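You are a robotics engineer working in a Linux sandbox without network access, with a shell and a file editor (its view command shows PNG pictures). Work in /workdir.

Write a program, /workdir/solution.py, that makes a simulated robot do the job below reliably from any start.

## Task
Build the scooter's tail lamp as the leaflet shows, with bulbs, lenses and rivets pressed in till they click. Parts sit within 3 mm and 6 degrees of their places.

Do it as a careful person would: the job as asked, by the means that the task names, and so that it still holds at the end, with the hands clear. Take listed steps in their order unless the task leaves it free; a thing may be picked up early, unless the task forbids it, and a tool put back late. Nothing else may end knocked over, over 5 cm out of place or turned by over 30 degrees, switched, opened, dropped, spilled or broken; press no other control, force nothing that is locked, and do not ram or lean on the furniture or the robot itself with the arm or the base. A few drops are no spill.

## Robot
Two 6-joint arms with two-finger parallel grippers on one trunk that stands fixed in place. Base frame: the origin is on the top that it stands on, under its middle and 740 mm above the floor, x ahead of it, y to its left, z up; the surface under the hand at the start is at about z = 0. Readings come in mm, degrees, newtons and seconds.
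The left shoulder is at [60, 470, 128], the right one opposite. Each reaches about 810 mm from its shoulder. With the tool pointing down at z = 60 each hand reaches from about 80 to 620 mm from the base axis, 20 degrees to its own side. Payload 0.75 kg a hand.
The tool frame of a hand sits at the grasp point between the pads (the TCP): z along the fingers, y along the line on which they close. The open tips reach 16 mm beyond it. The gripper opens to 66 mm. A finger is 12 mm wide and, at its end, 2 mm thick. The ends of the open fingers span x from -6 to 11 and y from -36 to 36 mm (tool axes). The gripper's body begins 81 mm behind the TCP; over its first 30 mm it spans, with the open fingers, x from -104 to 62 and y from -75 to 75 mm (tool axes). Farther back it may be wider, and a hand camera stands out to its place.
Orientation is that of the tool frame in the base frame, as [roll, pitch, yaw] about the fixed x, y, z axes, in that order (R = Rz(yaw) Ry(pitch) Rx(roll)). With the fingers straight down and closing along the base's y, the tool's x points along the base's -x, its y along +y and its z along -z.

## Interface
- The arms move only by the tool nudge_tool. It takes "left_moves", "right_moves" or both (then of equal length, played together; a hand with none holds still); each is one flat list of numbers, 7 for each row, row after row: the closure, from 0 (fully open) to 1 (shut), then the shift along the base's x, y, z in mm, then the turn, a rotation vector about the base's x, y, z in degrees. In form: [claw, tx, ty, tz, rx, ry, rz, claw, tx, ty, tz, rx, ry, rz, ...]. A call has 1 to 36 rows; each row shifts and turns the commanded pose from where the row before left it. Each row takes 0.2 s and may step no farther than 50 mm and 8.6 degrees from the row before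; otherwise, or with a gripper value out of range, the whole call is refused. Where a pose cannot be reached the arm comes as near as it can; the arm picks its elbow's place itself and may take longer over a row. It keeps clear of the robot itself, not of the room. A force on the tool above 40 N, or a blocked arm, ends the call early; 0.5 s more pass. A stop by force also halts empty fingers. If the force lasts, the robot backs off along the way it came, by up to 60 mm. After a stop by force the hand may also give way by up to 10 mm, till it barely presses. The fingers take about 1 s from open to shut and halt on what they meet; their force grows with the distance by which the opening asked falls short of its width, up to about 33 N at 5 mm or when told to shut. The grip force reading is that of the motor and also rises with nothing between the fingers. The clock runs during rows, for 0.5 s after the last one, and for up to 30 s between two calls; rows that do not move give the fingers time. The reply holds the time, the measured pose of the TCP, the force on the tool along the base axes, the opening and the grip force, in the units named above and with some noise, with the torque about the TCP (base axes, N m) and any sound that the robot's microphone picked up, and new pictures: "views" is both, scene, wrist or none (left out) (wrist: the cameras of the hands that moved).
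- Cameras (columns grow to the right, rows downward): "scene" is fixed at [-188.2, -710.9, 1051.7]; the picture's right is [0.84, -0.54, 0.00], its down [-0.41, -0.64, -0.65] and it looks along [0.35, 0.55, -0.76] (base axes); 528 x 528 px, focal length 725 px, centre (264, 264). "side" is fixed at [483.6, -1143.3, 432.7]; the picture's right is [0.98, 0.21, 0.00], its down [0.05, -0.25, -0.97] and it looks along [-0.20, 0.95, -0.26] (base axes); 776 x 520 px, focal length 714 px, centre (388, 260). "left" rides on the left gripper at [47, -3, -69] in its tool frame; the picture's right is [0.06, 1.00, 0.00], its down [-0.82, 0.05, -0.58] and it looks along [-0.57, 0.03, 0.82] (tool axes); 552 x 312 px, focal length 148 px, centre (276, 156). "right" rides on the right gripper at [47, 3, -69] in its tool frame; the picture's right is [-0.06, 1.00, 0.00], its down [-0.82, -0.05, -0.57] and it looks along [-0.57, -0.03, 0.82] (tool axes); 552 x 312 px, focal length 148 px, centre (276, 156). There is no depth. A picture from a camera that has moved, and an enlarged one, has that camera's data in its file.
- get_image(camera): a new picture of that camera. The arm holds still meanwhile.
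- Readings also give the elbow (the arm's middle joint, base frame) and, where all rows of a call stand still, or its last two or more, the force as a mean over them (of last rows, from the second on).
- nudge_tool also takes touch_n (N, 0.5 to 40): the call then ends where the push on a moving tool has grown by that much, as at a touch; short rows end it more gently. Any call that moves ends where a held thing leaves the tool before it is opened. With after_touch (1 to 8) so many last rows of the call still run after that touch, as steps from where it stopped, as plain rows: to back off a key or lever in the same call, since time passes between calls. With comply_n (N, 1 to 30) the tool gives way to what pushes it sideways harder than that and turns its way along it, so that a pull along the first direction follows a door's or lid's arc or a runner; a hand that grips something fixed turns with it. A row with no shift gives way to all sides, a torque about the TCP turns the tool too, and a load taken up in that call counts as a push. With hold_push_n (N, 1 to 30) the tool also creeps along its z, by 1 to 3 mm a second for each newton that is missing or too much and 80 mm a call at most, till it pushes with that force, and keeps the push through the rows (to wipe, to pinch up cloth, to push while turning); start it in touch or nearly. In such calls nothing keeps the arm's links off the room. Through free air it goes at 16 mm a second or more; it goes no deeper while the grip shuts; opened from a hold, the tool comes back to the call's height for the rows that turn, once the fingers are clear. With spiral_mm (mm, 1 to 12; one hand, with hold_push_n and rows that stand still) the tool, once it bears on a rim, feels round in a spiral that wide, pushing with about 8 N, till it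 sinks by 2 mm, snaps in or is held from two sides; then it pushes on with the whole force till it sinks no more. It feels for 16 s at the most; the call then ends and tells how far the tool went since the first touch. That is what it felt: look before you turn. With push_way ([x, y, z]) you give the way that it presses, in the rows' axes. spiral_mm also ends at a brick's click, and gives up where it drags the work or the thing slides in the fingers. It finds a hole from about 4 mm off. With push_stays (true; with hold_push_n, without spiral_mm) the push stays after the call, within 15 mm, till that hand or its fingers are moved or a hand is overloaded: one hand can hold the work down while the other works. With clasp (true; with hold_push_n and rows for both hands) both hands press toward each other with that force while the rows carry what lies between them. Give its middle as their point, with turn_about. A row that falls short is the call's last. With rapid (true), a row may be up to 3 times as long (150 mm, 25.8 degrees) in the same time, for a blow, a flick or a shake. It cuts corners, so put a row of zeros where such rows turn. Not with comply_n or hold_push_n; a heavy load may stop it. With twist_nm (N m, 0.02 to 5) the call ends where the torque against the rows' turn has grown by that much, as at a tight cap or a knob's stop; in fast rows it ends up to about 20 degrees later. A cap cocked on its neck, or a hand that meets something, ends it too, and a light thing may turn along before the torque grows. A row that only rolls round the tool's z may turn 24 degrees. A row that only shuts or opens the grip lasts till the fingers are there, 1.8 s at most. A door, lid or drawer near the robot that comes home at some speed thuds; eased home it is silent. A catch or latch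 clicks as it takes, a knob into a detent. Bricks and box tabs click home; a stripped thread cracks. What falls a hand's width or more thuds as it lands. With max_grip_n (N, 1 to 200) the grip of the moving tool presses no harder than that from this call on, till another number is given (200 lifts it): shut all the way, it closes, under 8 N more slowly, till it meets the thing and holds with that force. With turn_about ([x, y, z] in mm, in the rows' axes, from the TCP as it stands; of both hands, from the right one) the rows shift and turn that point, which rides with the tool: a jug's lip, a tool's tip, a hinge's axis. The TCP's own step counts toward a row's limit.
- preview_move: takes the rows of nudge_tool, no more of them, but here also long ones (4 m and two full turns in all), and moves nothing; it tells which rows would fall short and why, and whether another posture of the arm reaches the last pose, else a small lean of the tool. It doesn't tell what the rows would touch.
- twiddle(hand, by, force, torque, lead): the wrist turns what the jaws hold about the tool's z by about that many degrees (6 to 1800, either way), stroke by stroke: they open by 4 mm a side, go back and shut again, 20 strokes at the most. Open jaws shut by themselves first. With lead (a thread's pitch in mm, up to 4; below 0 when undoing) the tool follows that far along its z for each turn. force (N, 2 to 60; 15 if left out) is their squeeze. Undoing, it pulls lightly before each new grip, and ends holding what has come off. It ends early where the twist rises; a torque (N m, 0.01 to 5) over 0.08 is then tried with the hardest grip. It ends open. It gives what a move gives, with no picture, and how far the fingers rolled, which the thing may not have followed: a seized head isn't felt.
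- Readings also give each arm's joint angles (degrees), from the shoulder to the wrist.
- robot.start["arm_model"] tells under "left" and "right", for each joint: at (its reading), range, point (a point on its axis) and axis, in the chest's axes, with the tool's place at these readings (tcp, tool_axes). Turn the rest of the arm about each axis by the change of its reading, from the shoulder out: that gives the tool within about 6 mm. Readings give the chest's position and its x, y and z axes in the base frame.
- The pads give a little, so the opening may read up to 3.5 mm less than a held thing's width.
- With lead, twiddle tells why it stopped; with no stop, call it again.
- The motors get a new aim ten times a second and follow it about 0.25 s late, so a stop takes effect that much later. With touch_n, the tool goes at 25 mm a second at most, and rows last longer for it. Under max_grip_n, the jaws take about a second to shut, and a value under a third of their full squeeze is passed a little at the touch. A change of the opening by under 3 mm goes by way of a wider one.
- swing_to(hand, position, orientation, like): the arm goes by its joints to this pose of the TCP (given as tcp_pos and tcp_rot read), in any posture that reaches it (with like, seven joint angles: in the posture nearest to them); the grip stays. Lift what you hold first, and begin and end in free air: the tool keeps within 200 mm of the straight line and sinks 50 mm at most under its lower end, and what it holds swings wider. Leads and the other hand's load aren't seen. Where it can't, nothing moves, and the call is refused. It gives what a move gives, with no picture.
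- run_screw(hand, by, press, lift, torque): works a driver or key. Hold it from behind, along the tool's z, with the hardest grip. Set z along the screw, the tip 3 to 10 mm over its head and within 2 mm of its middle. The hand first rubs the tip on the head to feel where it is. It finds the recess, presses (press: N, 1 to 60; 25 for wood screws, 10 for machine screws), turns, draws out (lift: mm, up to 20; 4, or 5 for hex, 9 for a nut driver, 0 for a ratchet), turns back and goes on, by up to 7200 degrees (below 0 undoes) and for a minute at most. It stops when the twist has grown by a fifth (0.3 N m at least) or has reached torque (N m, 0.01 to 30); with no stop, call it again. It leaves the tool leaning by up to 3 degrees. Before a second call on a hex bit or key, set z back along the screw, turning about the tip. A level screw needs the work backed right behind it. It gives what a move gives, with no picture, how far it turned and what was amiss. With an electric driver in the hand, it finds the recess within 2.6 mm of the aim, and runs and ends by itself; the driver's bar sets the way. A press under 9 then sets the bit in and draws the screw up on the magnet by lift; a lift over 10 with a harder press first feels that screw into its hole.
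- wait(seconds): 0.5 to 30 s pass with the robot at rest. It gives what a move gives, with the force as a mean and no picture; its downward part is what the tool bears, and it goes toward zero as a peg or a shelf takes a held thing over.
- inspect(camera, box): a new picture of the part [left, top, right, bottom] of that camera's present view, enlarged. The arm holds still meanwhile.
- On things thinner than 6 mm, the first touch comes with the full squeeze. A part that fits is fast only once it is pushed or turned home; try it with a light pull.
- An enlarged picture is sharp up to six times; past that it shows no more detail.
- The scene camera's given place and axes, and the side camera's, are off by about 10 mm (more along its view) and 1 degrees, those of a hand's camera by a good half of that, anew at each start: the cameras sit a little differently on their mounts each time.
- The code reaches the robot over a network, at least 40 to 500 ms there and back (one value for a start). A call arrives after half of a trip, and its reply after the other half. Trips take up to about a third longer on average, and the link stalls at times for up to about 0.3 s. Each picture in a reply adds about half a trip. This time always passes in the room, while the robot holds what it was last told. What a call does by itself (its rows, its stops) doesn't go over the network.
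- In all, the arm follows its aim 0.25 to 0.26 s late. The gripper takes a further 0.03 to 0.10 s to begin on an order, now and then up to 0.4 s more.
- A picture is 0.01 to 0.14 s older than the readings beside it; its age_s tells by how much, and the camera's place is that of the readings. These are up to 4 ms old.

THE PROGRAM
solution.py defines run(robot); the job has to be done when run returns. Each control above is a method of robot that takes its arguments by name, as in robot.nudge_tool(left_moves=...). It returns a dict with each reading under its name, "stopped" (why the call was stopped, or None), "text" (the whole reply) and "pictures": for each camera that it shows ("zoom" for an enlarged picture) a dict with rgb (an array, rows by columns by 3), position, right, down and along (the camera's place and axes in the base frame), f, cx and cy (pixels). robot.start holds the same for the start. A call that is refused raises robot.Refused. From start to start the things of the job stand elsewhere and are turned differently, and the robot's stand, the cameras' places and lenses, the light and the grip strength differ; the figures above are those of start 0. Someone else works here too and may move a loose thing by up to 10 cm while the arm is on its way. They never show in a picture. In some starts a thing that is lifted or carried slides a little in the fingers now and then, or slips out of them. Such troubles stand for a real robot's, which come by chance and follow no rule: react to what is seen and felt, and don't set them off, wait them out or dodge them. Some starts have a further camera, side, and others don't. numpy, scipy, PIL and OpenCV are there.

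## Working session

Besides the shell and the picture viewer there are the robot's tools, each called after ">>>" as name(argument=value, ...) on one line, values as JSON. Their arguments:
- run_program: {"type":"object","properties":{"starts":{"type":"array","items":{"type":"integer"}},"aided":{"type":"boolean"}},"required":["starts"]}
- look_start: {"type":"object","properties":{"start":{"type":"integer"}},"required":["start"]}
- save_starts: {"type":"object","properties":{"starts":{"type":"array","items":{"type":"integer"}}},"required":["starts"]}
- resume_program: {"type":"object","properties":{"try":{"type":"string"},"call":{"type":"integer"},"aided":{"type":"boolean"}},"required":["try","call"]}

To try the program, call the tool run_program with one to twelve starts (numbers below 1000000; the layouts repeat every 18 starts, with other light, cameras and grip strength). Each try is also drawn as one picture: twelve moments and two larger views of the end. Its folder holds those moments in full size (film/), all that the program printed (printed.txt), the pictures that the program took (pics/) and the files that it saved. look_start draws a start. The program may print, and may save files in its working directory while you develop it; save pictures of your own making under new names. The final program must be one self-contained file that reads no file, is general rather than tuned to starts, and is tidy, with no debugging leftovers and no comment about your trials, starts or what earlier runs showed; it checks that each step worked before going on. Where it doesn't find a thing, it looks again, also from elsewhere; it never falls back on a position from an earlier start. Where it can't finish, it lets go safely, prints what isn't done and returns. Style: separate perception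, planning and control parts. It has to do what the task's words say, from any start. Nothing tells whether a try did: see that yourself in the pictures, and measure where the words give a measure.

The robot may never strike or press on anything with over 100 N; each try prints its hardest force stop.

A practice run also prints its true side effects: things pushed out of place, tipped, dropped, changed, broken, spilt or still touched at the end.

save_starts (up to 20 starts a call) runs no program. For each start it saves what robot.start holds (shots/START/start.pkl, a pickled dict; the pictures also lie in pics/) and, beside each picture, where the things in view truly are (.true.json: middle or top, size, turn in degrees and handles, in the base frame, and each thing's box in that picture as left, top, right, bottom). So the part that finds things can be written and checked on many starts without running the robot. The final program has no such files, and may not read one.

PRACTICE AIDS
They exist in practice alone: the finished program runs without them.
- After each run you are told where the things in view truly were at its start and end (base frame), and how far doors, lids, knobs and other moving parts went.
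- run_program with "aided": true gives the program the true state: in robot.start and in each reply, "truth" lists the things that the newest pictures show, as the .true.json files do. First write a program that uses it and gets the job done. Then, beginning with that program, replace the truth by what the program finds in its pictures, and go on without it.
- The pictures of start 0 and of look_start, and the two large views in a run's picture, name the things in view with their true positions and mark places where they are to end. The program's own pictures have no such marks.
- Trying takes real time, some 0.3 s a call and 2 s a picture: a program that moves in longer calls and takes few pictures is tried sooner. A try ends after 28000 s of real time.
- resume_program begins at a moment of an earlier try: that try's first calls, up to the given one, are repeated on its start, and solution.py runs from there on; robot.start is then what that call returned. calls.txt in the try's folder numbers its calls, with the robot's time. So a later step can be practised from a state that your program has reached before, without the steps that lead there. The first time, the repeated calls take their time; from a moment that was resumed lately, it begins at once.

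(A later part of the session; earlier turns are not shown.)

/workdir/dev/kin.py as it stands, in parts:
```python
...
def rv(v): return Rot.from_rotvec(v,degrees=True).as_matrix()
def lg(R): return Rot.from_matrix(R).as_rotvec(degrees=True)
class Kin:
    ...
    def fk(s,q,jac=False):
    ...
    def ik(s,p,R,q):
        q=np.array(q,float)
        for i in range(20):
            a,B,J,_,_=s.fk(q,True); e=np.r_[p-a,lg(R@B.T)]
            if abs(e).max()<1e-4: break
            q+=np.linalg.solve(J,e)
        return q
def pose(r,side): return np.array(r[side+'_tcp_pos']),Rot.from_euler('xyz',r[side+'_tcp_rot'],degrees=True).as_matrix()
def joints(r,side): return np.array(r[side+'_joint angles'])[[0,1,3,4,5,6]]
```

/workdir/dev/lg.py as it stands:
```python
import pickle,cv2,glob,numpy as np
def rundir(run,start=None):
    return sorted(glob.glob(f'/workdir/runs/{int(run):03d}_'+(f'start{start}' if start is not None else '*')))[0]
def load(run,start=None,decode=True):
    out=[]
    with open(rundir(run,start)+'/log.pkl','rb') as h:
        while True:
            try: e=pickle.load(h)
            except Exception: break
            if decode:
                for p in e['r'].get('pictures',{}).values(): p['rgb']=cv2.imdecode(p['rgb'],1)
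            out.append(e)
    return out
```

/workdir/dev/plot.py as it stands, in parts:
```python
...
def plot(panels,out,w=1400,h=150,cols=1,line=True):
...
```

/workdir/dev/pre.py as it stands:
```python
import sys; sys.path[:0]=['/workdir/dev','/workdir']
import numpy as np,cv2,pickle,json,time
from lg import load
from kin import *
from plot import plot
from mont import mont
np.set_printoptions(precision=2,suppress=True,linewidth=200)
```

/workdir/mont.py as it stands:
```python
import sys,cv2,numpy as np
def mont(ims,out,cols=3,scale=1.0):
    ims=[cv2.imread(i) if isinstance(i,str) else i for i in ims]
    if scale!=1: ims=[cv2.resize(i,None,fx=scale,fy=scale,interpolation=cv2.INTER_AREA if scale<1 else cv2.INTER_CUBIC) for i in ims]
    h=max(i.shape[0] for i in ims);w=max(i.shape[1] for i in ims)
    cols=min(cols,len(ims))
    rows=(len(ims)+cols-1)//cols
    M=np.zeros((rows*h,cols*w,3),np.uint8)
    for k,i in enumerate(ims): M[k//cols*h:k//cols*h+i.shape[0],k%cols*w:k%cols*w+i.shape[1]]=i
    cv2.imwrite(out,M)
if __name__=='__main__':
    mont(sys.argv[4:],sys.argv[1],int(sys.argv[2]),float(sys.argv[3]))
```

View /workdir/v/a.png

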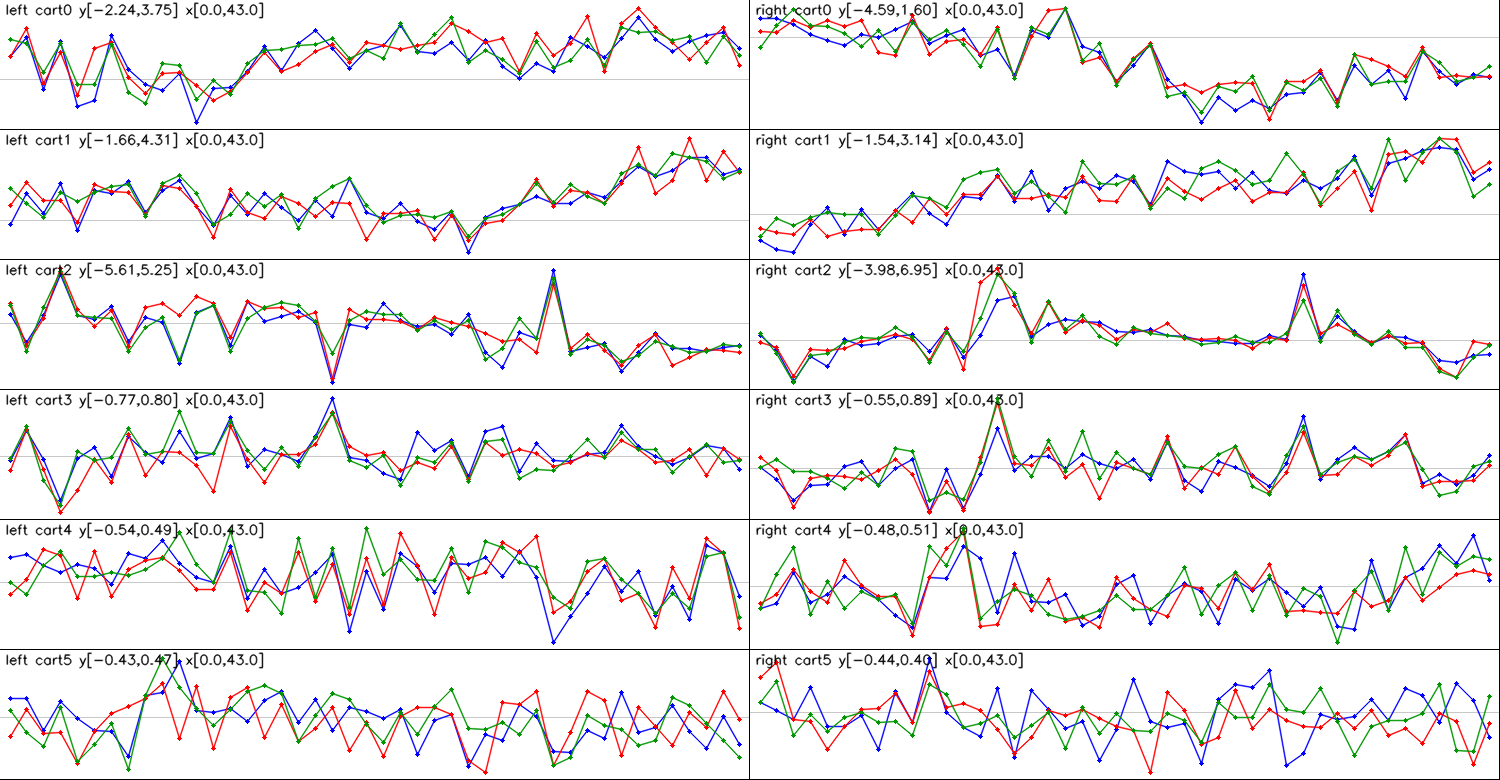

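```bash
cd /workdir; cat > dev/fric.py <<'E'
from pre import *
from scipy.optimize import least_squares
def grav(K,q):
    p,R,J,A,P=K.fk(q,True)
    coms=[(P[1]+P[2])/2,(P[2]+P[4])/2,P[4]+80*R[:,2]]; ms=[0.8,0.75,0.8]
    tau=np.zeros(6)
    for j in range(6):
        for k,(cm,m) in enumerate(zip(coms,ms)):
            if j<=[1,2,5][k]: tau[j]+=A[j]@np.cross(cm-P[j],[0,0,-9.81*m])/1000
    return tau
D={}
for st in (1,14,3):
  L=load(4,st,False)
  for side in('left','right'):
    K=Kin(L[0]['r'],side); seq=[]
    for e in L:
        if e['name']=='swing_to' and e['kw']['hand']==side: cp=np.array(e['kw']['position'],float); cR=np.diag([-1.,1,-1]); c=joints(e['r'],side)
        if e['name']=='nudge_tool' and side+'_moves' in e['kw']:
            C=[]
            for row in np.reshape(e['kw'][side+'_moves'],(-1,7)):
                cp=cp+np.round(row[1:4],1); cR=rv(np.degrees(np.round(np.radians(row[4:]),4)))@cR; c=K.ik(cp,cR,c); C.append(c)
            q=K.ik(*pose(e['r'],side),joints(e['r'],side))
            seq.append((np.array(C),np.array([grav(K,c) for c in C]),q,'views' in e['kw'],K.fk(q,True)[2]))
    D[st,side]=seq
pickle.dump(D,open('/tmp/fric.pkl','wb'))
def sim(x,j,seq):
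    out=[];q=seq[0][0][0][j]
    for C,T,m,slow,J in seq:
        for c,t in zip(C[:,j],T[:,j]):
            mid=c+x[0]+x[1]*t; w=x[2]+x[3]*abs(t); q=min(max(q,mid-w),mid+w)
        if slow: out.append(m[j]-q)
        q=m[j]
    return np.array(out)
RES=[]
for j in range(6):
    r=least_squares(lambda x:np.r_[np.concatenate([sim(x,j,s) for s in D.values()]),x[[1,3]]*0.3],[0,0,0.3,0.0],loss='soft_l1',f_scale=0.15)
    print(j,np.round(r.x,3).tolist(),r.fun[:-2].std()); RES.append(r.fun[:-2])
    print('   ',[np.round(least_squares(lambda y:sim(r.x+[y[0],0,y[1],0],j,s),[0,0]).x,2).tolist() for s in D.values()])
RES=np.array(RES).T; S=[x for s in D.values() for x in s if x[3]]
print(np.array([x[4]@r for x,r in zip(S,RES)]).std(0))
V=np.array([x[0][-1]-x[0][-2] for x in S])
plot([(f'res{j} vs step',[(V[:,j],RES[:,j])]) for j in range(6)],'v/a.png',w=700,cols=2,h=170,line=False)
E
./py dev/fric.py
```

```text
0 [-0.003, 0.0, 0.308, 0.0] 0.1235306707292877
    [[0.03, -0.03], [-0.0, 0.05], [0.0, 0.0], [-0.03, 0.0], [0.0, -0.05], [-0.01, 0.01]]
1 [0.088, 0.162, 0.142, 0.089] 0.16277355908636387
    [[0.03, -0.01], [-0.01, 0.01], [-0.01, -0.07], [-0.01, 0.0], [0.01, -0.01], [-0.01, 0.05]]
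2 [-0.757, 0.378, -0.401, 0.28] 0.2432370290873743
    [[-0.03, -0.06], [0.02, 0.03], [-0.0, -0.0], [0.01, 0.02], [-0.04, -0.09], [0.04, 0.06]]
3 [0.006, 0.734, 0.199, -0.115] 0.1812885137031323
    [[-0.05, -0.02], [0.03, 0.01], [-0.03, 0.0], [-0.0, 0.0], [-0.02, 0.03], [0.05, 0.0]]
4 [0.097, 0.394, 0.172, -0.234] 0.23123370781833685
    [[0.04, -0.04], [0.0, 0.02], [0.01, -0.06], [0.01, 0.06], [0.06, -0.06], [-0.04, 0.01]]
5 [0.11, 0.002, 0.367, 0.002] 0.20554339655205106
    [[0.0, 0.03], [0.02, -0.07], [-0.05, -0.05], [0.03, -0.03], [-0.04, 0.07], [0.03, 0.03]]
[0.62 0.56 0.84 0.2  0.19 0.18]
```

View /workdir/v/a.png

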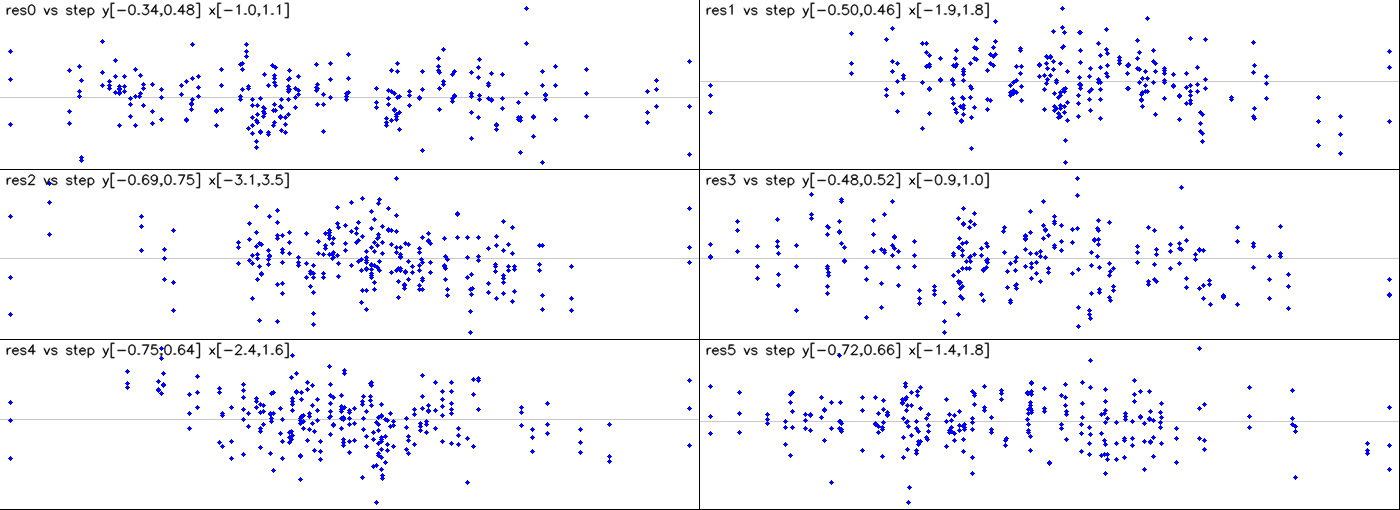

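```bash
cd /workdir; cat > dev/cam.py <<'E'
import numpy as np,cv2
def axes(p):
    u,_,v=np.linalg.svd(np.array([p['right'],p['down'],p['along']]).T); return u@v
def proj(p,X):
    d=(np.array(X,float)-p['position'])@axes(p); return d[...,:2]/d[...,2:]*p['f']+[p['cx']-.5,p['cy']-.5]
def back(p,uv,z):
    uv=np.atleast_2d(uv); d=np.c_[(uv-[p['cx']-.5,p['cy']-.5])/p['f'],np.ones(len(uv))]@axes(p).T
    return p['position']+d*((z-p['position'][2])/d[:,2])[:,None]
def ortho(p,x0,x1,y0,y1,z,s):
    X,Y=np.meshgrid(np.arange(x0,x1,1/s),np.arange(y0,y1,1/s),indexing='ij')
    uv=proj(p,np.stack([X,Y,X*0+z],-1)).astype(np.float32)
    return cv2.remap(p['rgb'],uv[...,0],uv[...,1],cv2.INTER_CUBIC)
E
echo "from cam import *" >> dev/pre.py
cat > /tmp/a.py <<'E'
from pre import *
L=load(3); Z=[e['r']['pictures']['zoom'] for e in L if e['name']=='inspect']
print({k:v for k,v in Z[0].items() if k!='rgb'}); print([e['kw'] for e in L if e['name']=='inspect'][:3],Z[2]['f'],Z[2]['cx'],Z[2]['cy'],Z[2]['rgb'].shape)
im=ortho(Z[0],170,310,-130,150,34,5.5)[...,::-1].copy()
for y in range(-130,150,10): cv2.line(im,(int((y+130)*5.5),0),(int((y+130)*5.5),10),(0,255,255)); cv2.putText(im,str(y),(int((y+130)*5.5)-10,22),0,0.35,(0,255,255))
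cv2.imwrite('v/a.png',im)
E
./py /tmp/a.py
```

```text
{'position': array([242.7, -16.5, 175.5]), 'right': array([ 0.06,  1.  , -0.01]), 'down': array([ 0.82, -0.04,  0.57]), 'along': array([ 0.57, -0.04, -0.82]), 'f': 296.0, 'cx': 276.0, 'cy': 312.0, 'age_s': 0.041}
[{'camera': 'right', 'box': [138.0, 0.0, 414.0, 156.0]}, {'camera': 'right', 'box': [207.0, 21.0, 345.0, 99.0]}, {'camera': 'right', 'box': [165.6, 0, 386.4, 124.8]}] 370.0 276.0 390.0 (312, 552, 3)
```

View /workdir/v/a.png

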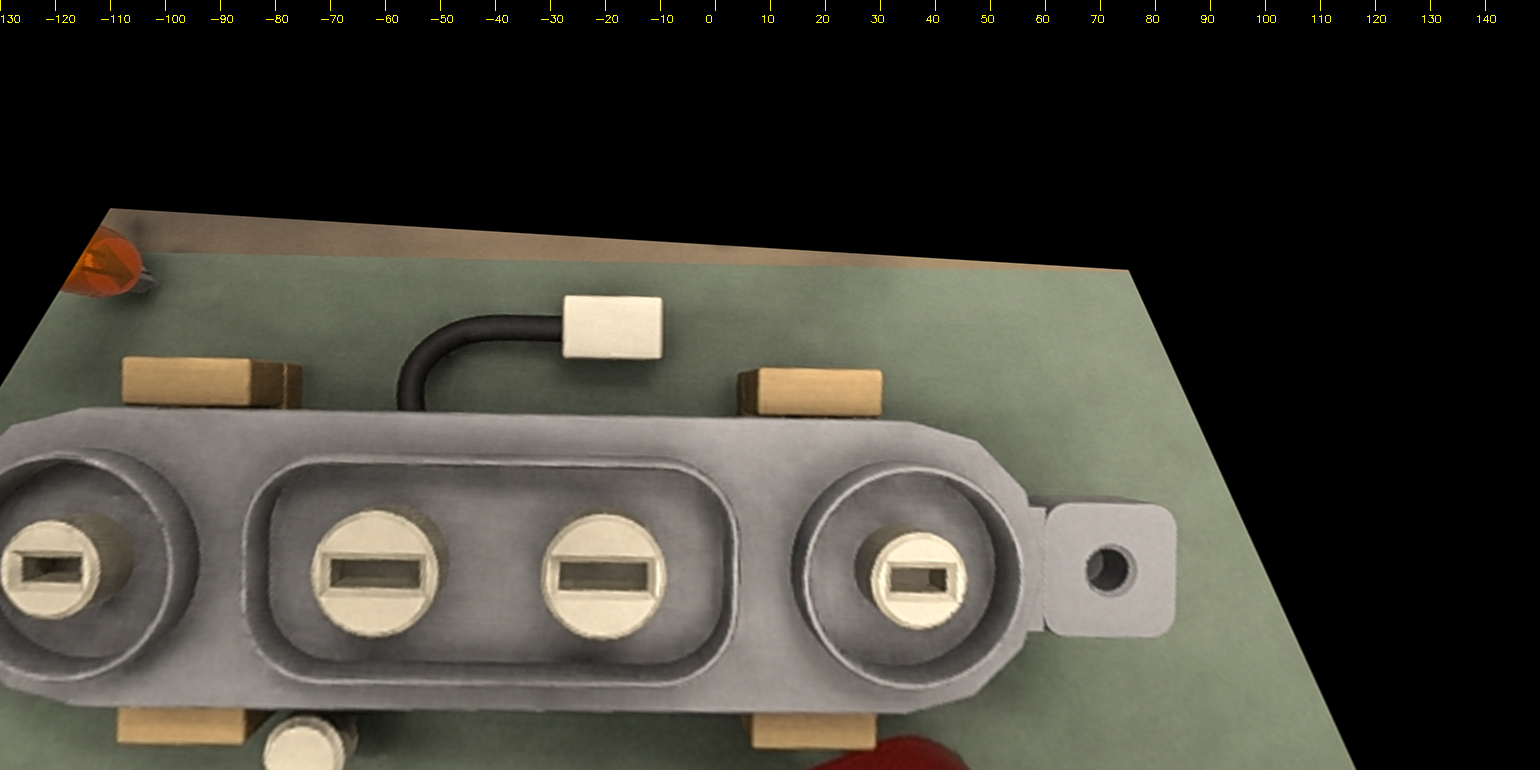

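```bash
cd /workdir; cat > dev/ef.py <<'E'
from pre import *
def ring(a,b,r,z,cx=0,cy=0,n=24,na=0,nb=0):
    """rounded rectangle: points, outward normals"""
    P=[];N=[]
    if n:
        t=(np.arange(n)+.5)*2*np.pi/n; c,s=np.cos(t),np.sin(t)
        P.append(np.c_[np.sign(c)*a+r*c,np.sign(s)*b+r*s]);N.append(np.c_[c,s])
    for sg in(1,-1):
        if na: u=((np.arange(na)+.5)/na*2-1)*a; P.append(np.c_[u,u*0+sg*(b+r)]);N.append(np.c_[u*0,u*0+sg])
        if nb: u=((np.arange(nb)+.5)/nb*2-1)*b; P.append(np.c_[u*0+sg*(a+r),u]);N.append(np.c_[u*0+sg,u*0])
    P=np.vstack(P)+[cx,cy];N=np.vstack(N)
    return np.c_[P,np.full(len(P),z)],np.c_[N,np.zeros(len(P))]
def normals2d(p,P,N):
    uv=proj(p,P); T=np.c_[-N[:,1],N[:,0],N[:,2]*0]; t=proj(p,P+T*.1)-uv; n=np.c_[t[:,1],-t[:,0]]; n/=np.linalg.norm(n,axis=1)[:,None]
    n*=np.sign(((proj(p,P+N*.1)-uv)*n).sum(1))[:,None]
    return uv,n
def search(img,uv,n,pol,L,thr=0.03):
    s=np.arange(-L-1,L+1.01,.5); t=np.c_[-n[:,1],n[:,0]]
    pr=0
    for o in(-1,0,1):
        g=(uv[:,None]+n[:,None]*s[None,:,None]+o*t[:,None]).astype(np.float32)
        pr=pr+cv2.remap(img,g[...,0],g[...,1],cv2.INTER_LINEAR,borderMode=cv2.BORDER_REPLICATE)/3
    d=(pr[:,:-2]-pr[:,2:])/ (pr.mean((1,2),keepdims=True)+20); s=s[1:-1]
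    G=np.where(pol[:,None]!=0,d.mean(2)*pol[:,None],np.sqrt(d.mean(2)**2+9*d.var(2)))
    pk=(G[:,1:-1]>=G[:,:-2])&(G[:,1:-1]>=G[:,2:])
    sc=np.where(pk,G[:,1:-1],0)*np.exp(-.5*(s[1:-1]/L)**2)
    k=sc.argmax(1)+1; i=np.arange(len(k)); a,b,c=G[i,k-1],G[i,k],G[i,k+1]
    off=s[k]+.25*(a-c)/np.minimum(a-2*b+c,-1e-6)
    h,w=img.shape[:2]
    ok=(b>thr)&(sc.max(1)>0)&(uv[:,0]>2)&(uv[:,0]<w-3)&(uv[:,1]>2)&(uv[:,1]<h-3)
    return np.where(ok,off,0),ok
def moved(p,x,c=np.zeros(3)):
    q=dict(p); Q=rv(x[3:]); R=Q@axes(p); q['right'],q['down'],q['along']=R.T; q['position']=c+Q@(p['position']-c)+x[:3]; return q
def draw(p,P,ok=None,s=2):
    im=cv2.resize(p['rgb'][...,::-1],None,fx=s,fy=s,interpolation=cv2.INTER_CUBIC)
    for i,u in enumerate(proj(p,P)):
        if abs(u).max()<5000: cv2.circle(im,tuple(int(v) for v in np.round(((u+.5)*s-.5)*16)),14,(0,255,0) if ok is None or ok[i] else (0,0,255),-1,cv2.LINE_AA,4)
    return im
E
cat > dev/hfit.py <<'E'
from ef import *
S0=dict(ub=21,us=80,rb=11.5,rs=9,zb=38,zs=38,lb=8.3,wb=2.5,ls=5.3,ws=2.3,zlb=37.5,zls=37.5,ri=18.7,zr=33,la=43,lr=11,vb=28.5,zd=27,ut=130.5,vt=12.5,zt=27,uh=118,rh=4,zh=26.5,uj=60,aj=12,vj=38.5,zj=26)
def model(S):
    F=[]
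    for sg in(1,-1):
        F+=[(ring(0,0,S['rb'],S['zb'],sg*S['ub']),1),(ring(0,0,S['rs'],S['zs'],sg*S['us']),1),
            (ring(S['lb'],S['wb'],0,S['zlb'],sg*S['ub'],n=0,na=5,nb=2),-1),(ring(S['ls'],S['ws'],0,S['zls'],sg*S['us'],n=0,na=4,nb=2),-1),
            (ring(0,0,S['ri'],S['zr'],sg*S['us']),-1),(ring(0,0,S['rh'],S['zh'],sg*S['uh'],n=12),-1)]
        P,N=ring(8,S['vt'],0,S['zt'],sg*118,n=0,na=5); F.append(((P,N),0))
        v=np.linspace(-7,7,5); F.append(((np.c_[v*0+sg*S['ut'],v,v*0+S['zt']],np.tile([sg,0,0.],(5,1))),0))
        for s2 in(1,-1):
            P,N=ring(S['aj'],4,0,S['zj'],sg*S['uj'],s2*(S['vj']-4),n=0,na=4,nb=2); k=N[:,1]*s2>-.5; F.append(((P[k],N[k]),1))
    F+=[(ring(S['la']-S['lr'],S['ri']-S['lr'],S['lr'],S['zr'],n=16,na=12,nb=3),-1),(ring(75,S['vb'],0,S['zd'],n=0,na=30),0)]
    return np.vstack([f[0][0] for f in F]),np.vstack([f[0][1] for f in F]),np.concatenate([np.full(len(f[0][0]),f[1]) for f in F]),np.concatenate([np.full(len(f[0][0]),i) for i,f in enumerate(F)])
def toH(p,c,yaw):
    Q=rv([0,0,yaw]).T; q=dict(p); q['right'],q['down'],q['along']=(Q@axes(p)).T; q['position']=Q@(p['position']-c); return q
def coarse(p):
    im=ortho(p,-160,160,-80,80,38,1).astype(np.float32).mean(2); best=(-1,)
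    X,Y=np.meshgrid(np.arange(-105,106.),np.arange(-32,33.),indexing='ij')
    for yaw in np.arange(-8,8.1,1.5):
      for sc in np.arange(.9,1.1,.02):
        c,s=np.cos(np.radians(yaw)),np.sin(np.radians(yaw)); U=abs(c*X+s*Y)/sc; V=abs(-s*X+c*Y)/sc
        T=((np.hypot(U-21,V)<11.5)&~((abs(U-21)<8)&(V<2.5))|(np.hypot(U-80,V)<9)&~((abs(U-80)<5)&(V<2.3))).astype(np.float32)
        m=cv2.matchTemplate(im,T,cv2.TM_CCOEFF_NORMED); _,v,_,l=cv2.minMaxLoc(m)
        if v>best[0]: best=(v,yaw,sc,l[1]+105-160,l[0]+32-80)
    v,yaw,sc,x,y=best; q=toH(p,np.array([x,y,0.]),yaw); q['position']=(q['position']-[0,0,38])/sc+[0,0,38]
    return q,v
def lin(p,M,L,sig):
    P,N,pol,_=M; uv,n=normals2d(p,P,N); off,ok=search(p['img'],uv,n,pol,L)
    J=np.array([((proj(moved(p,np.eye(6)[k]*1e-3),P)-uv)*n).sum(1)*1e3 for k in range(6)]).T
    x=np.zeros(6)
    for it in range(6):
        w=ok/(1+((off-J@x)/(sig*(2 if it<2 else 1)))**2)**2; x=np.linalg.solve(J.T@(J*w[:,None])+np.eye(6)*.05,J.T@(w*off))
    return x,J,off,w,uv,n
def fit(p,M,Ls=(6,5,4,3,2,2)):
    for L in Ls:
        x,J,off,w,uv,n=lin(p,M,L,L/2.5); p=moved(p,x)
    p['w']=w; return p
def views(run,st):
    L=load(run,st); out=[]
    for e in L:
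        if e['name']=='nudge_tool':
            last=e['r']
            for c,p in last['pictures'].items(): p.update(side=c,r={k:v for k,v in last.items() if k!='pictures'},zoom=False,st=st); out.append(p)
        if e['name']=='inspect': p=e['r']['pictures']['zoom']; p.update(side=e['kw']['camera'],r={k:v for k,v in last.items() if k!='pictures'},zoom=True,st=st); out.append(p)
    return L[0]['r'],out
if __name__=='__main__':
    V=[]
    for st in(1,14,3):
        for p in views(4,st)[1]:
            if p['zoom']:
                p['nom']=(p['position'].copy(),axes(p)); p['img']=cv2.GaussianBlur(p['rgb'].astype(np.float32),(0,0),.6)
                q,v=coarse(toH(p,np.array([273,-40,0.]),90)); q['v']=v; V.append(q)
    print(np.round([q['v'] for q in V],2))
    S=dict(S0); keys=[k for k in S if k not in('us','zd')]
    for it in range(8):
        M=model(S); V=[fit(p,M) if it<4 else fit(p,M,(2,)) for p in V]
        A=0;b=0;Ms=[model({**S,k:S[k]+1e-3})[0] for k in keys]; L=[4,3,3,2,2,2,2,2][it]
        for p in V:
            if p['w'].mean()<.3: continue
            x,J,off,w,uv,n=lin(p,M,L,L/2.5); G=np.array([((proj(p,P)-uv)*n).sum(1)*1e3 for P in Ms]).T
            sw=np.sqrt(w); J=J*sw[:,None];G=G*sw[:,None];o=off*sw; G=G-J@np.linalg.lstsq(J,G,rcond=None)[0]; A=A+G.T@G;b=b+G.T@o
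        d=np.linalg.solve(A+np.eye(len(keys)),b)*1.3
        for k,v in zip(keys,d): S[k]+=v
        print(it,np.mean([p['w'].mean() for p in V]))
    print({k:round(float(v),2) for k,v in S.items()}); print(np.round([p['w'].mean() for p in V],2))
    M=model(S); mont([draw(p,M[0],p['w']>.3,1.5) for p in V[3::21]],'v/a.png',2)
    for p in V: del p['img'],p['rgb']
    pickle.dump((S,V),open('/tmp/hv.pkl','wb'))
E
time ./py dev/hfit.py
```

```text
[0.22 0.22 0.37 0.49 0.52 0.48 0.22 0.37 0.47 0.45 0.27 0.47 0.37 0.48 0.53 0.28 0.42 0.41 0.28 0.51 0.44 0.35 0.38 0.33 0.37 0.51 0.17 0.23 0.49 0.26 0.34 0.38 0.52 0.43 0.46 0.53 0.32 0.49 0.3
 0.42 0.2  0.26 0.38 0.48 0.47 0.55 0.2  0.28 0.45 0.54 0.3  0.44 0.32 0.4  0.47 0.29 0.57 0.27 0.27 0.59 0.44 0.37 0.31 0.31 0.27 0.49 0.22 0.29 0.49 0.2  0.37 0.53 0.56 0.42 0.35 0.47 0.31 0.35
 0.33 0.34 0.21 0.25 0.31 0.49 0.47 0.5  0.19 0.27 0.45 0.5  0.26 0.45 0.31 0.4  0.49 0.28 0.53 0.32 0.28 0.51 0.38 0.36 0.26 0.25 0.27 0.52 0.2  0.34 0.48 0.17 0.33 0.55 0.49 0.26 0.39 0.54 0.3
 0.4  0.29 0.35]
0 0.33885642295422186
1 0.40640466837288497
2 0.43579420455454854
3 0.5234450157637729
4 0.5923250326593352
5 0.6033198620945813
6 0.6038450431188777
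7 0.6037510747707641
{'ub': 21.05, 'us': 80.0, 'rb': 11.56, 'rs': 8.96, 'zb': 37.95, 'zs': 37.96, 'lb': 8.2, 'wb': 2.62, 'ls': 5.23, 'ws': 2.29, 'zlb': 37.66, 'zls': 37.68, 'ri': 20.06, 'zr': 35.89, 'la': 45.32, 'lr': 13.91, 'vb': 29.4, 'zd': 27.0, 'ut': 136.65, 'vt': 13.53, 'zt': 27.23, 'uh': 123.13, 'rh': 4.3, 'zh': 26.33, 'uj': 65.8, 'aj': 13.01, 'vj': 39.91, 'zj': 19.52}
[0.21 0.07 0.59 0.84 0.72 0.85 0.1  0.67 0.78 0.75 0.68 0.78 0.64 0.8  0.74 0.66 0.82 0.78 0.6  0.86 0.89 0.6  0.68 0.74 0.73 0.85 0.1  0.05 0.85 0.5  0.66 0.71 0.89 0.74 0.77 0.92 0.07 0.77 0.59
 0.7  0.19 0.07 0.64 0.83 0.74 0.83 0.07 0.51 0.72 0.77 0.69 0.72 0.53 0.72 0.72 0.65 0.86 0.69 0.11 0.9  0.77 0.62 0.58 0.69 0.58 0.81 0.54 0.1  0.78 0.08 0.67 0.76 0.82 0.66 0.65 0.71 0.07 0.67
 0.58 0.58 0.19 0.09 0.62 0.84 0.77 0.87 0.07 0.59 0.78 0.82 0.71 0.79 0.6  0.74 0.79 0.71 0.87 0.78 0.1  0.9  0.7  0.62 0.54 0.04 0.59 0.8  0.06 0.44 0.76 0.39 0.73 0.79 0.82 0.11 0.71 0.79 0.05
 0.7  0.03 0.68]
real	0m47.493s
user	0m46.713s
sys	0m0.572s
```

View /workdir/v/a.png

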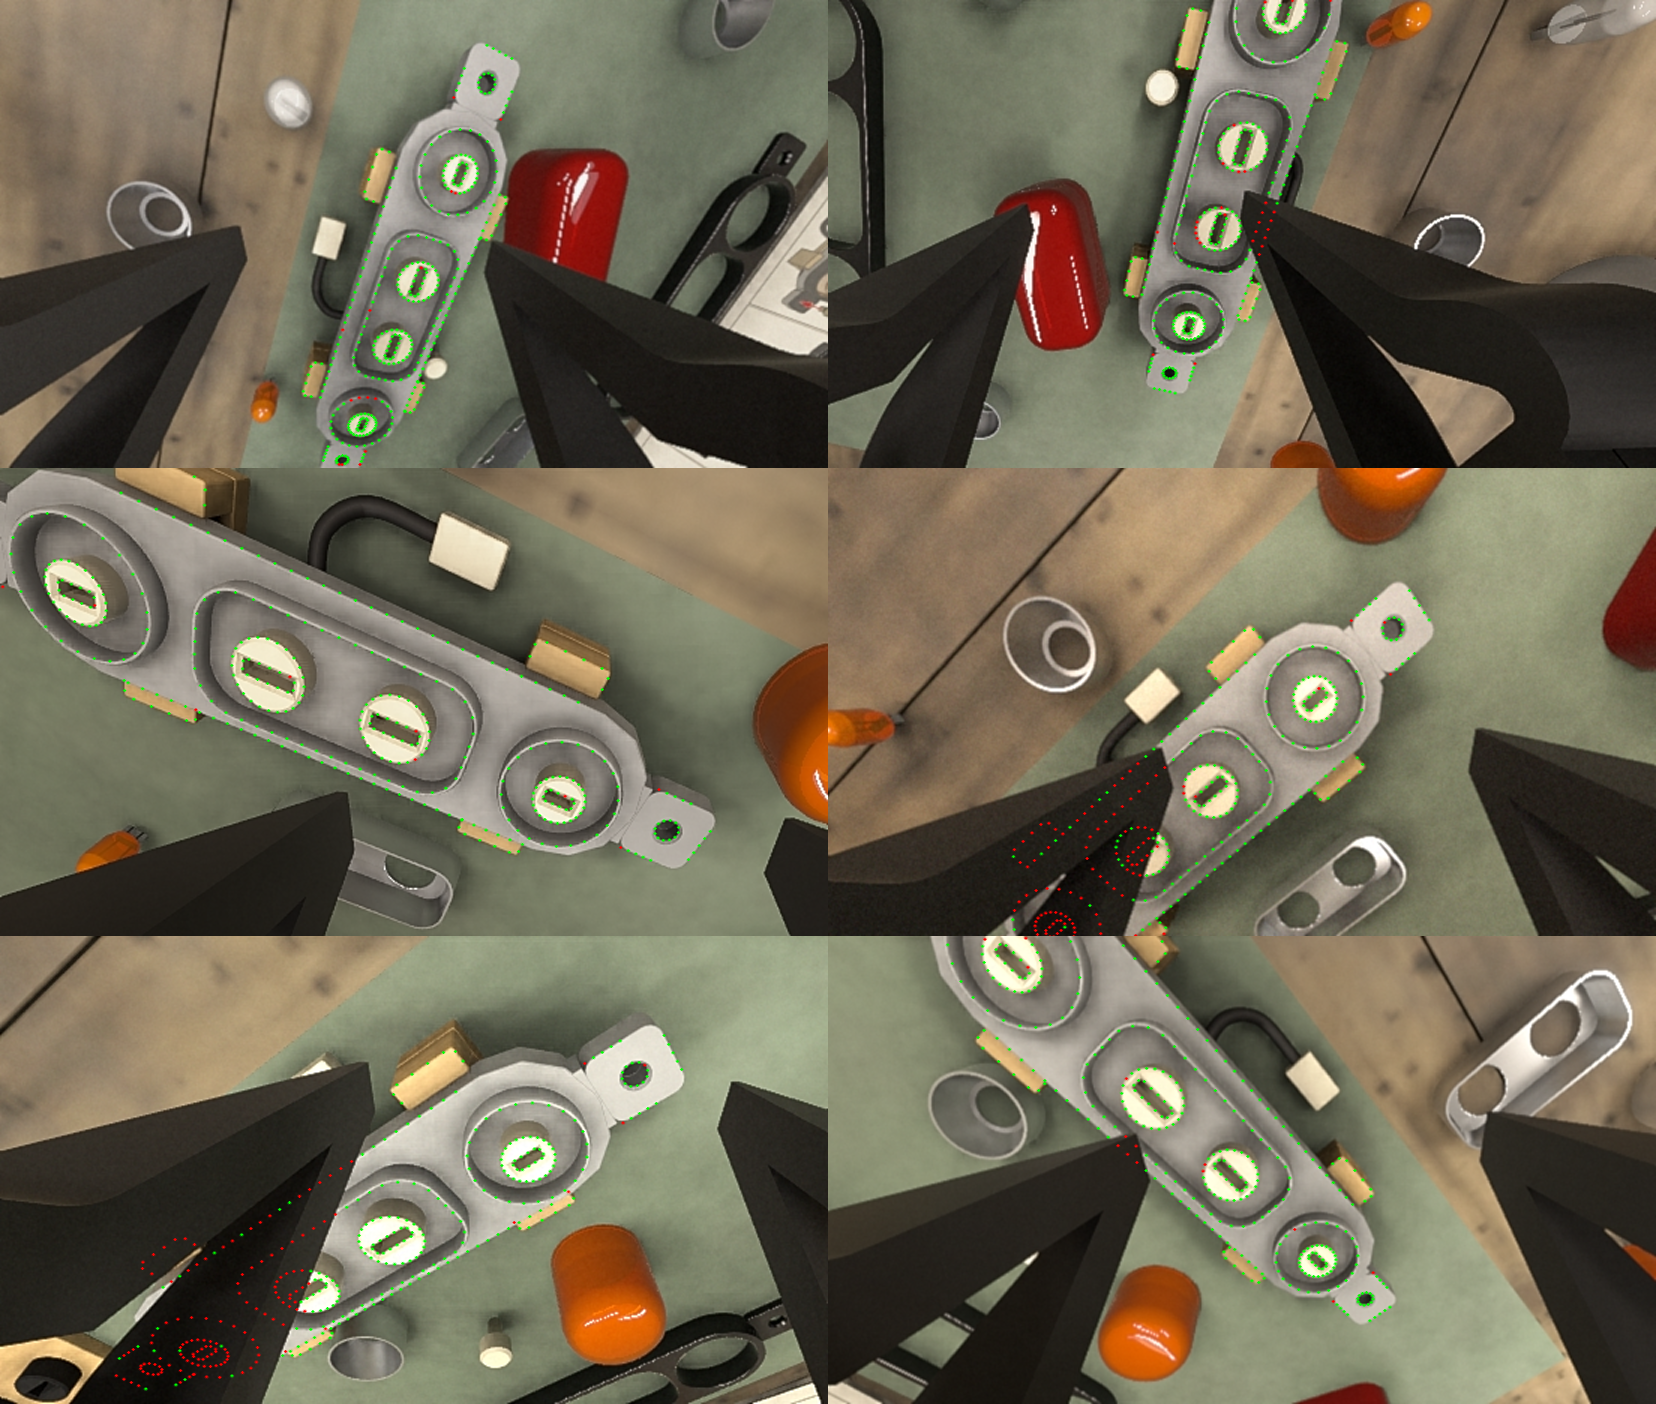

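```bash
cd /workdir; cat > dev/kfit.py <<'E'
from pre import *
from scipy.optimize import least_squares
def grav(K,q):
    p,R,J,A,P=K.fk(q,True)
    coms=[(P[1]+P[2])/2,(P[2]+P[4])/2,P[4]+80*R[:,2]]; ms=[0.8,0.75,0.8]
    tau=np.zeros(6)
    for j in range(6):
        for k,(cm,m) in enumerate(zip(coms,ms)):
            if j<=[1,2,5][k]: tau[j]+=A[j]@np.cross(cm-P[j],[0,0,-9.81*m])/1000
    return tau
S,V=pickle.load(open('/tmp/hv.pkl','rb'))
V=[p for p in V if p['w'].mean()>.55]
st0=pickle.load(open('shots/1/start.pkl','rb'))
for p in V:
    K=Kin(st0,p['side']); t,R=pose(p['r'],p['side']); q=K.ik(t,R,joints(p['r'],p['side'])); _,_,J,A,P=K.fk(q,True)
    c,C=p['nom']; p['q']=q; p['tau']=grav(K,q); p['R']=R;p['t']=t
    p['J']=np.vstack([np.cross(A,c-P).T*np.pi/180,A.T])
    p['cm']=(p['position']-[0,0,27])*.95; p['Cm']=axes(p)
for side in('left','right'):
  for st in(1,14,3):
    W=[p for p in V if p['side']==side and p['st']==st]
    m=np.array([np.r_[p['R'].T@(p['nom'][0]-p['t']),lg(p['R'].T@p['nom'][1])] for p in W]); print(side,st,'mount',m.mean(0),m.std(0))
P=[];E={}
for side in('left','right'):
  for st in(1,14,3):
    W=[p for p in V if p['side']==side and p['st']==st]
    H=rv([0,0,90]); h=np.array([270,-40,27])
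    e=np.array([np.r_[H@p['cm']+h-p['nom'][0],lg(H@p['Cm']@p['nom'][1].T)] for p in W]); print(side,st,'err',e.mean(0),e.std(0))
    E[side,st]=(W,e)
wt=np.array([1,1,1,3,3,3.])
def res(x,W,full=False):
    out=[]
    for p in W:
        H=rv([0,0,90+x[3]]); h=np.array([270,-40,27])+x[:3]
        d=p['J']@(x[4:10]+x[16:22]*p['tau']); Q=rv(d[3:]); c=p['nom'][0]+d[:3]+Q@p['R']@x[10:13]; C=Q@rv(p['R']@x[13:16])@p['nom'][1]
        w=lg(H@p['Cm']@C.T); dp=H@p['cm']*(1+x[22])+h-c
        out.append(np.r_[dp+np.cross(np.radians(w),h-c),w])
    out=np.array(out)
    if full: return out
    return np.r_[(out*wt).ravel()/.3,x/np.r_[5,5,5,2,[2]*6,[4]*3,[1]*3,[1,.3,.5,3,3,3],.01]]
for k,(W,e) in E.items():
    r=least_squares(res,np.zeros(23),args=(W,)); x=r.x
    print(k,'h',x[:4],'off',x[4:10],'mnt',x[10:16],'\n    k',x[16:22],'sc %.4f'%x[22],'res',res(x,W,True).std(0))
E
./py dev/kfit.py
```

```text
left 1 mount [ 47.37  -1.64 -67.72 -28.05 -26.49  83.67] [1.09 0.5  0.41 0.06 0.07 0.04]
left 14 mount [ 47.37  -3.72 -67.92 -28.06 -26.52  83.62] [1.15 0.64 0.56 0.07 0.07 0.06]
left 3 mount [ 48.06  -2.88 -67.69 -28.1  -26.46  83.66] [0.56 1.17 0.42 0.04 0.07 0.03]
right 1 mount [ 46.74   4.07 -67.74 -26.85 -28.57  90.24] [1.36 0.84 0.45 0.15 0.07 0.05]
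right 14 mount [ 47.84   1.99 -67.6  -26.86 -28.56  90.21] [0.76 1.31 0.61 0.1  0.1  0.05]
right 3 mount [ 48.1    3.11 -67.5  -26.86 -28.51  90.24] [1.12 1.21 0.42 0.06 0.05 0.04]
left 1 err [ 3.03 -4.68 -7.98 -1.37 -2.23  0.11] [2.87 3.19 1.71 0.47 0.31 0.4 ]
left 14 err [  3.    -5.04 -13.54   0.06  -1.29  -1.23] [4.49 4.52 1.42 0.13 0.14 0.2 ]
left 3 err [ 5.19 -5.45 -5.29 -0.57 -0.64 -1.17] [1.89 0.98 1.18 0.33 0.28 0.29]
right 1 err [ 0.81 -4.28  0.1   1.15 -0.1   0.81] [5.17 4.97 1.97 0.22 0.32 0.28]
right 14 err [ 9.45  1.09 -0.57  2.07  2.23 -3.14] [2.15 1.2  2.92 0.44 0.36 0.34]
right 3 err [13.24  2.12 -9.86 -1.43 -1.98  0.2 ] [3.53 5.37 2.58 0.55 0.55 0.37]
('left', 1) h [-0.16  2.6   5.21 -0.12] off [ 0.67  0.1   0.03 -1.56 -1.97  0.33] mnt [ 0.14  6.23  0.43  0.26 -0.23 -0.58] 
    k [-0.    0.01 -0.05  0.44  0.13  0.02] sc -0.0007 res [0.12 0.14 0.13 0.04 0.05 0.03]
('left', 14) h [-1.29  2.41  4.43  0.67] off [-0.09  0.13 -0.05 -1.44 -0.51 -0.12] mnt [-0.94 -8.24  7.99  0.1   0.16  0.4 ] 
    k [-0.   -0.   -0.03  0.29  0.1  -0.  ] sc 0.0007 res [0.16 0.1  0.22 0.03 0.06 0.03]
('left', 3) h [-1.43  4.05  4.22  0.54] off [-0.23 -0.35  0.5  -0.82 -1.37 -0.64] mnt [-1.21 -3.44 -0.23  0.17  0.64  0.15] 
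    k [ 0.    0.01 -0.01  0.46  0.09  0.02] sc -0.0004 res [0.13 0.15 0.29 0.06 0.06 0.05]
('right', 1) h [-0.74  0.5   4.89 -0.57] off [-0.63  0.02 -0.11  0.24 -1.06 -0.92] mnt [ 9.99 -1.32 -4.28 -0.19  0.04 -0.14] 
    k [ 0.   -0.02  0.09  0.15  0.06  0.  ] sc 0.0009 res [0.09 0.11 0.1  0.05 0.06 0.02]
('right', 14) h [-2.68 -0.52  4.93 -0.3 ] off [-1.42 -0.29  0.14  3.33 -0.72  1.17] mnt [-1.92 -0.84 -1.49  0.31 -0.28  0.55] 
    k [ 0.    0.01 -0.08  0.19  0.16  0.01] sc 0.0021 res [0.15 0.16 0.17 0.06 0.07 0.03]
('right', 3) h [-2.82 -5.07  4.86 -0.94] off [-0.19  0.55  0.22 -2.77  0.52  0.64] mnt [-7.55 -0.19 -0.58 -1.04  0.13  0.11] 
    k [-0.   -0.02 -0.07  0.06  0.02 -0.  ] sc -0.0002 res [0.11 0.15 0.24 0.04 0.07 0.03]
```

```bash
cd /workdir; cat > /tmp/a.py <<'E'
from hfit import *
for st in(1,14,3):
  s0,V=views(4,st)
  for side in('left','right'):
    t,R=pose(s0,side); p=s0['pictures'][side]; print(st,side,'start',R.T@(p['position']-t),lg(R.T@axes(p)), 'model tcp',np.array(s0['arm_model'][side]['tcp'])+[0,0,128]-t)
    for z in(False,True):
        W=[p for p in V if p['side']==side and p['zoom']==z]
        A=np.vstack([np.c_[pose(p['r'],side)[1],np.eye(3)] for p in W]); b=np.concatenate([p['position']-pose(p['r'],side)[0] for p in W])
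        x=np.linalg.lstsq(A,b,rcond=None)[0]; w=np.array([lg(pose(p['r'],side)[1].T@axes(p)) for p in W]); print('   ',z,x,(A@x-b).reshape(-1,3).std(0),w.mean(0),w.std(0))
L=load(3,decode=False)
print([(e['kw']['right_moves'][0],e['r']['right_width'],e['r']['right_gripper_force']) for e in L if e['name']=='nudge_tool'][-5:])
E
./py /tmp/a.py
```

```text
1 left start [ 46.44  -1.43 -68.09] [-28.09 -26.46  83.64] model tcp [ 0.  -0.2  0.1]
    False [ 47.06  -2.81 -68.38   0.76   1.5   -0.44] [0.16 0.16 0.16] [-28.07 -26.48  83.66] [0.04 0.04 0.03]
    True [ 47.08  -2.83 -68.56   0.81   1.57  -0.69] [0.17 0.18 0.27] [-28.05 -26.48  83.67] [0.06 0.06 0.04]
1 right start [ 47.46   4.67 -67.92] [-26.8  -28.54  90.27] model tcp [-0.2 -0.2 -0.1]
    False [ 47.07   2.88 -68.45  -0.32   1.96  -0.65] [0.14 0.2  0.15] [-26.86 -28.54  90.25] [0.04 0.04 0.03]
    True [ 47.1    2.84 -68.43  -0.28   2.    -0.73] [0.22 0.19 0.38] [-26.85 -28.57  90.24] [0.14 0.06 0.04]
14 left start [ 48.63  -3.23 -67.91] [-27.99 -26.51  83.61] model tcp [-0.1  0.  -0.1]
    False [ 47.05  -2.83 -68.56  -1.45  -0.54  -0.6 ] [0.14 0.19 0.15] [-28.06 -26.49  83.62] [0.05 0.04 0.03]
    True [ 47.08  -2.74 -68.37  -1.5   -0.58  -0.53] [0.17 0.27 0.44] [-28.06 -26.51  83.62] [0.07 0.07 0.06]
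14 right start [ 48.05   1.12 -67.96] [-26.81 -28.48  90.19] model tcp [ 0.  -0.1  0. ]
    False [ 47.04   2.9  -68.5   -1.01  -1.65  -0.6 ] [0.16 0.12 0.14] [-26.83 -28.53  90.22] [0.04 0.06 0.04]
    True [ 47.07   2.85 -68.42  -0.99  -1.65  -0.64] [0.26 0.22 0.54] [-26.86 -28.58  90.21] [0.1  0.1  0.05]
3 left start [ 48.23  -1.72 -68.07] [-28.11 -26.45  83.6 ] model tcp [0.1 0.1 0. ]
    False [ 47.07  -2.84 -68.53  -1.26   1.12  -0.58] [0.14 0.14 0.17] [-28.07 -26.46  83.65] [0.03 0.03 0.03]
    True [ 46.96  -2.81 -68.36  -1.28   1.2   -0.45] [0.15 0.19 0.27] [-28.08 -26.47  83.66] [0.05 0.06 0.04]
3 right start [ 49.03   3.17 -68.08] [-26.88 -28.49  90.24] model tcp [0.  0.1 0.1]
    False [ 47.06   2.81 -68.41  -1.99   0.12  -0.55] [0.15 0.18 0.13] [-26.87 -28.54  90.23] [0.03 0.04 0.03]
    True [ 47.22   2.8  -68.47  -1.95   0.21  -0.83] [0.16 0.25 0.36] [-26.87 -28.53  90.23] [0.05 0.05 0.04]Traceback (most recent call last):
  File "/tmp/a.py", line 11, in <module>
    print([(e['kw']['right_moves'][0],e['r']['right_width'],e['r']['right_gripper_force']) for e in L if e['name']=='nudge_tool'][-5:])
            ~~~~~~~^^^^^^^^^^^^^^^
KeyError: 'right_moves'
```

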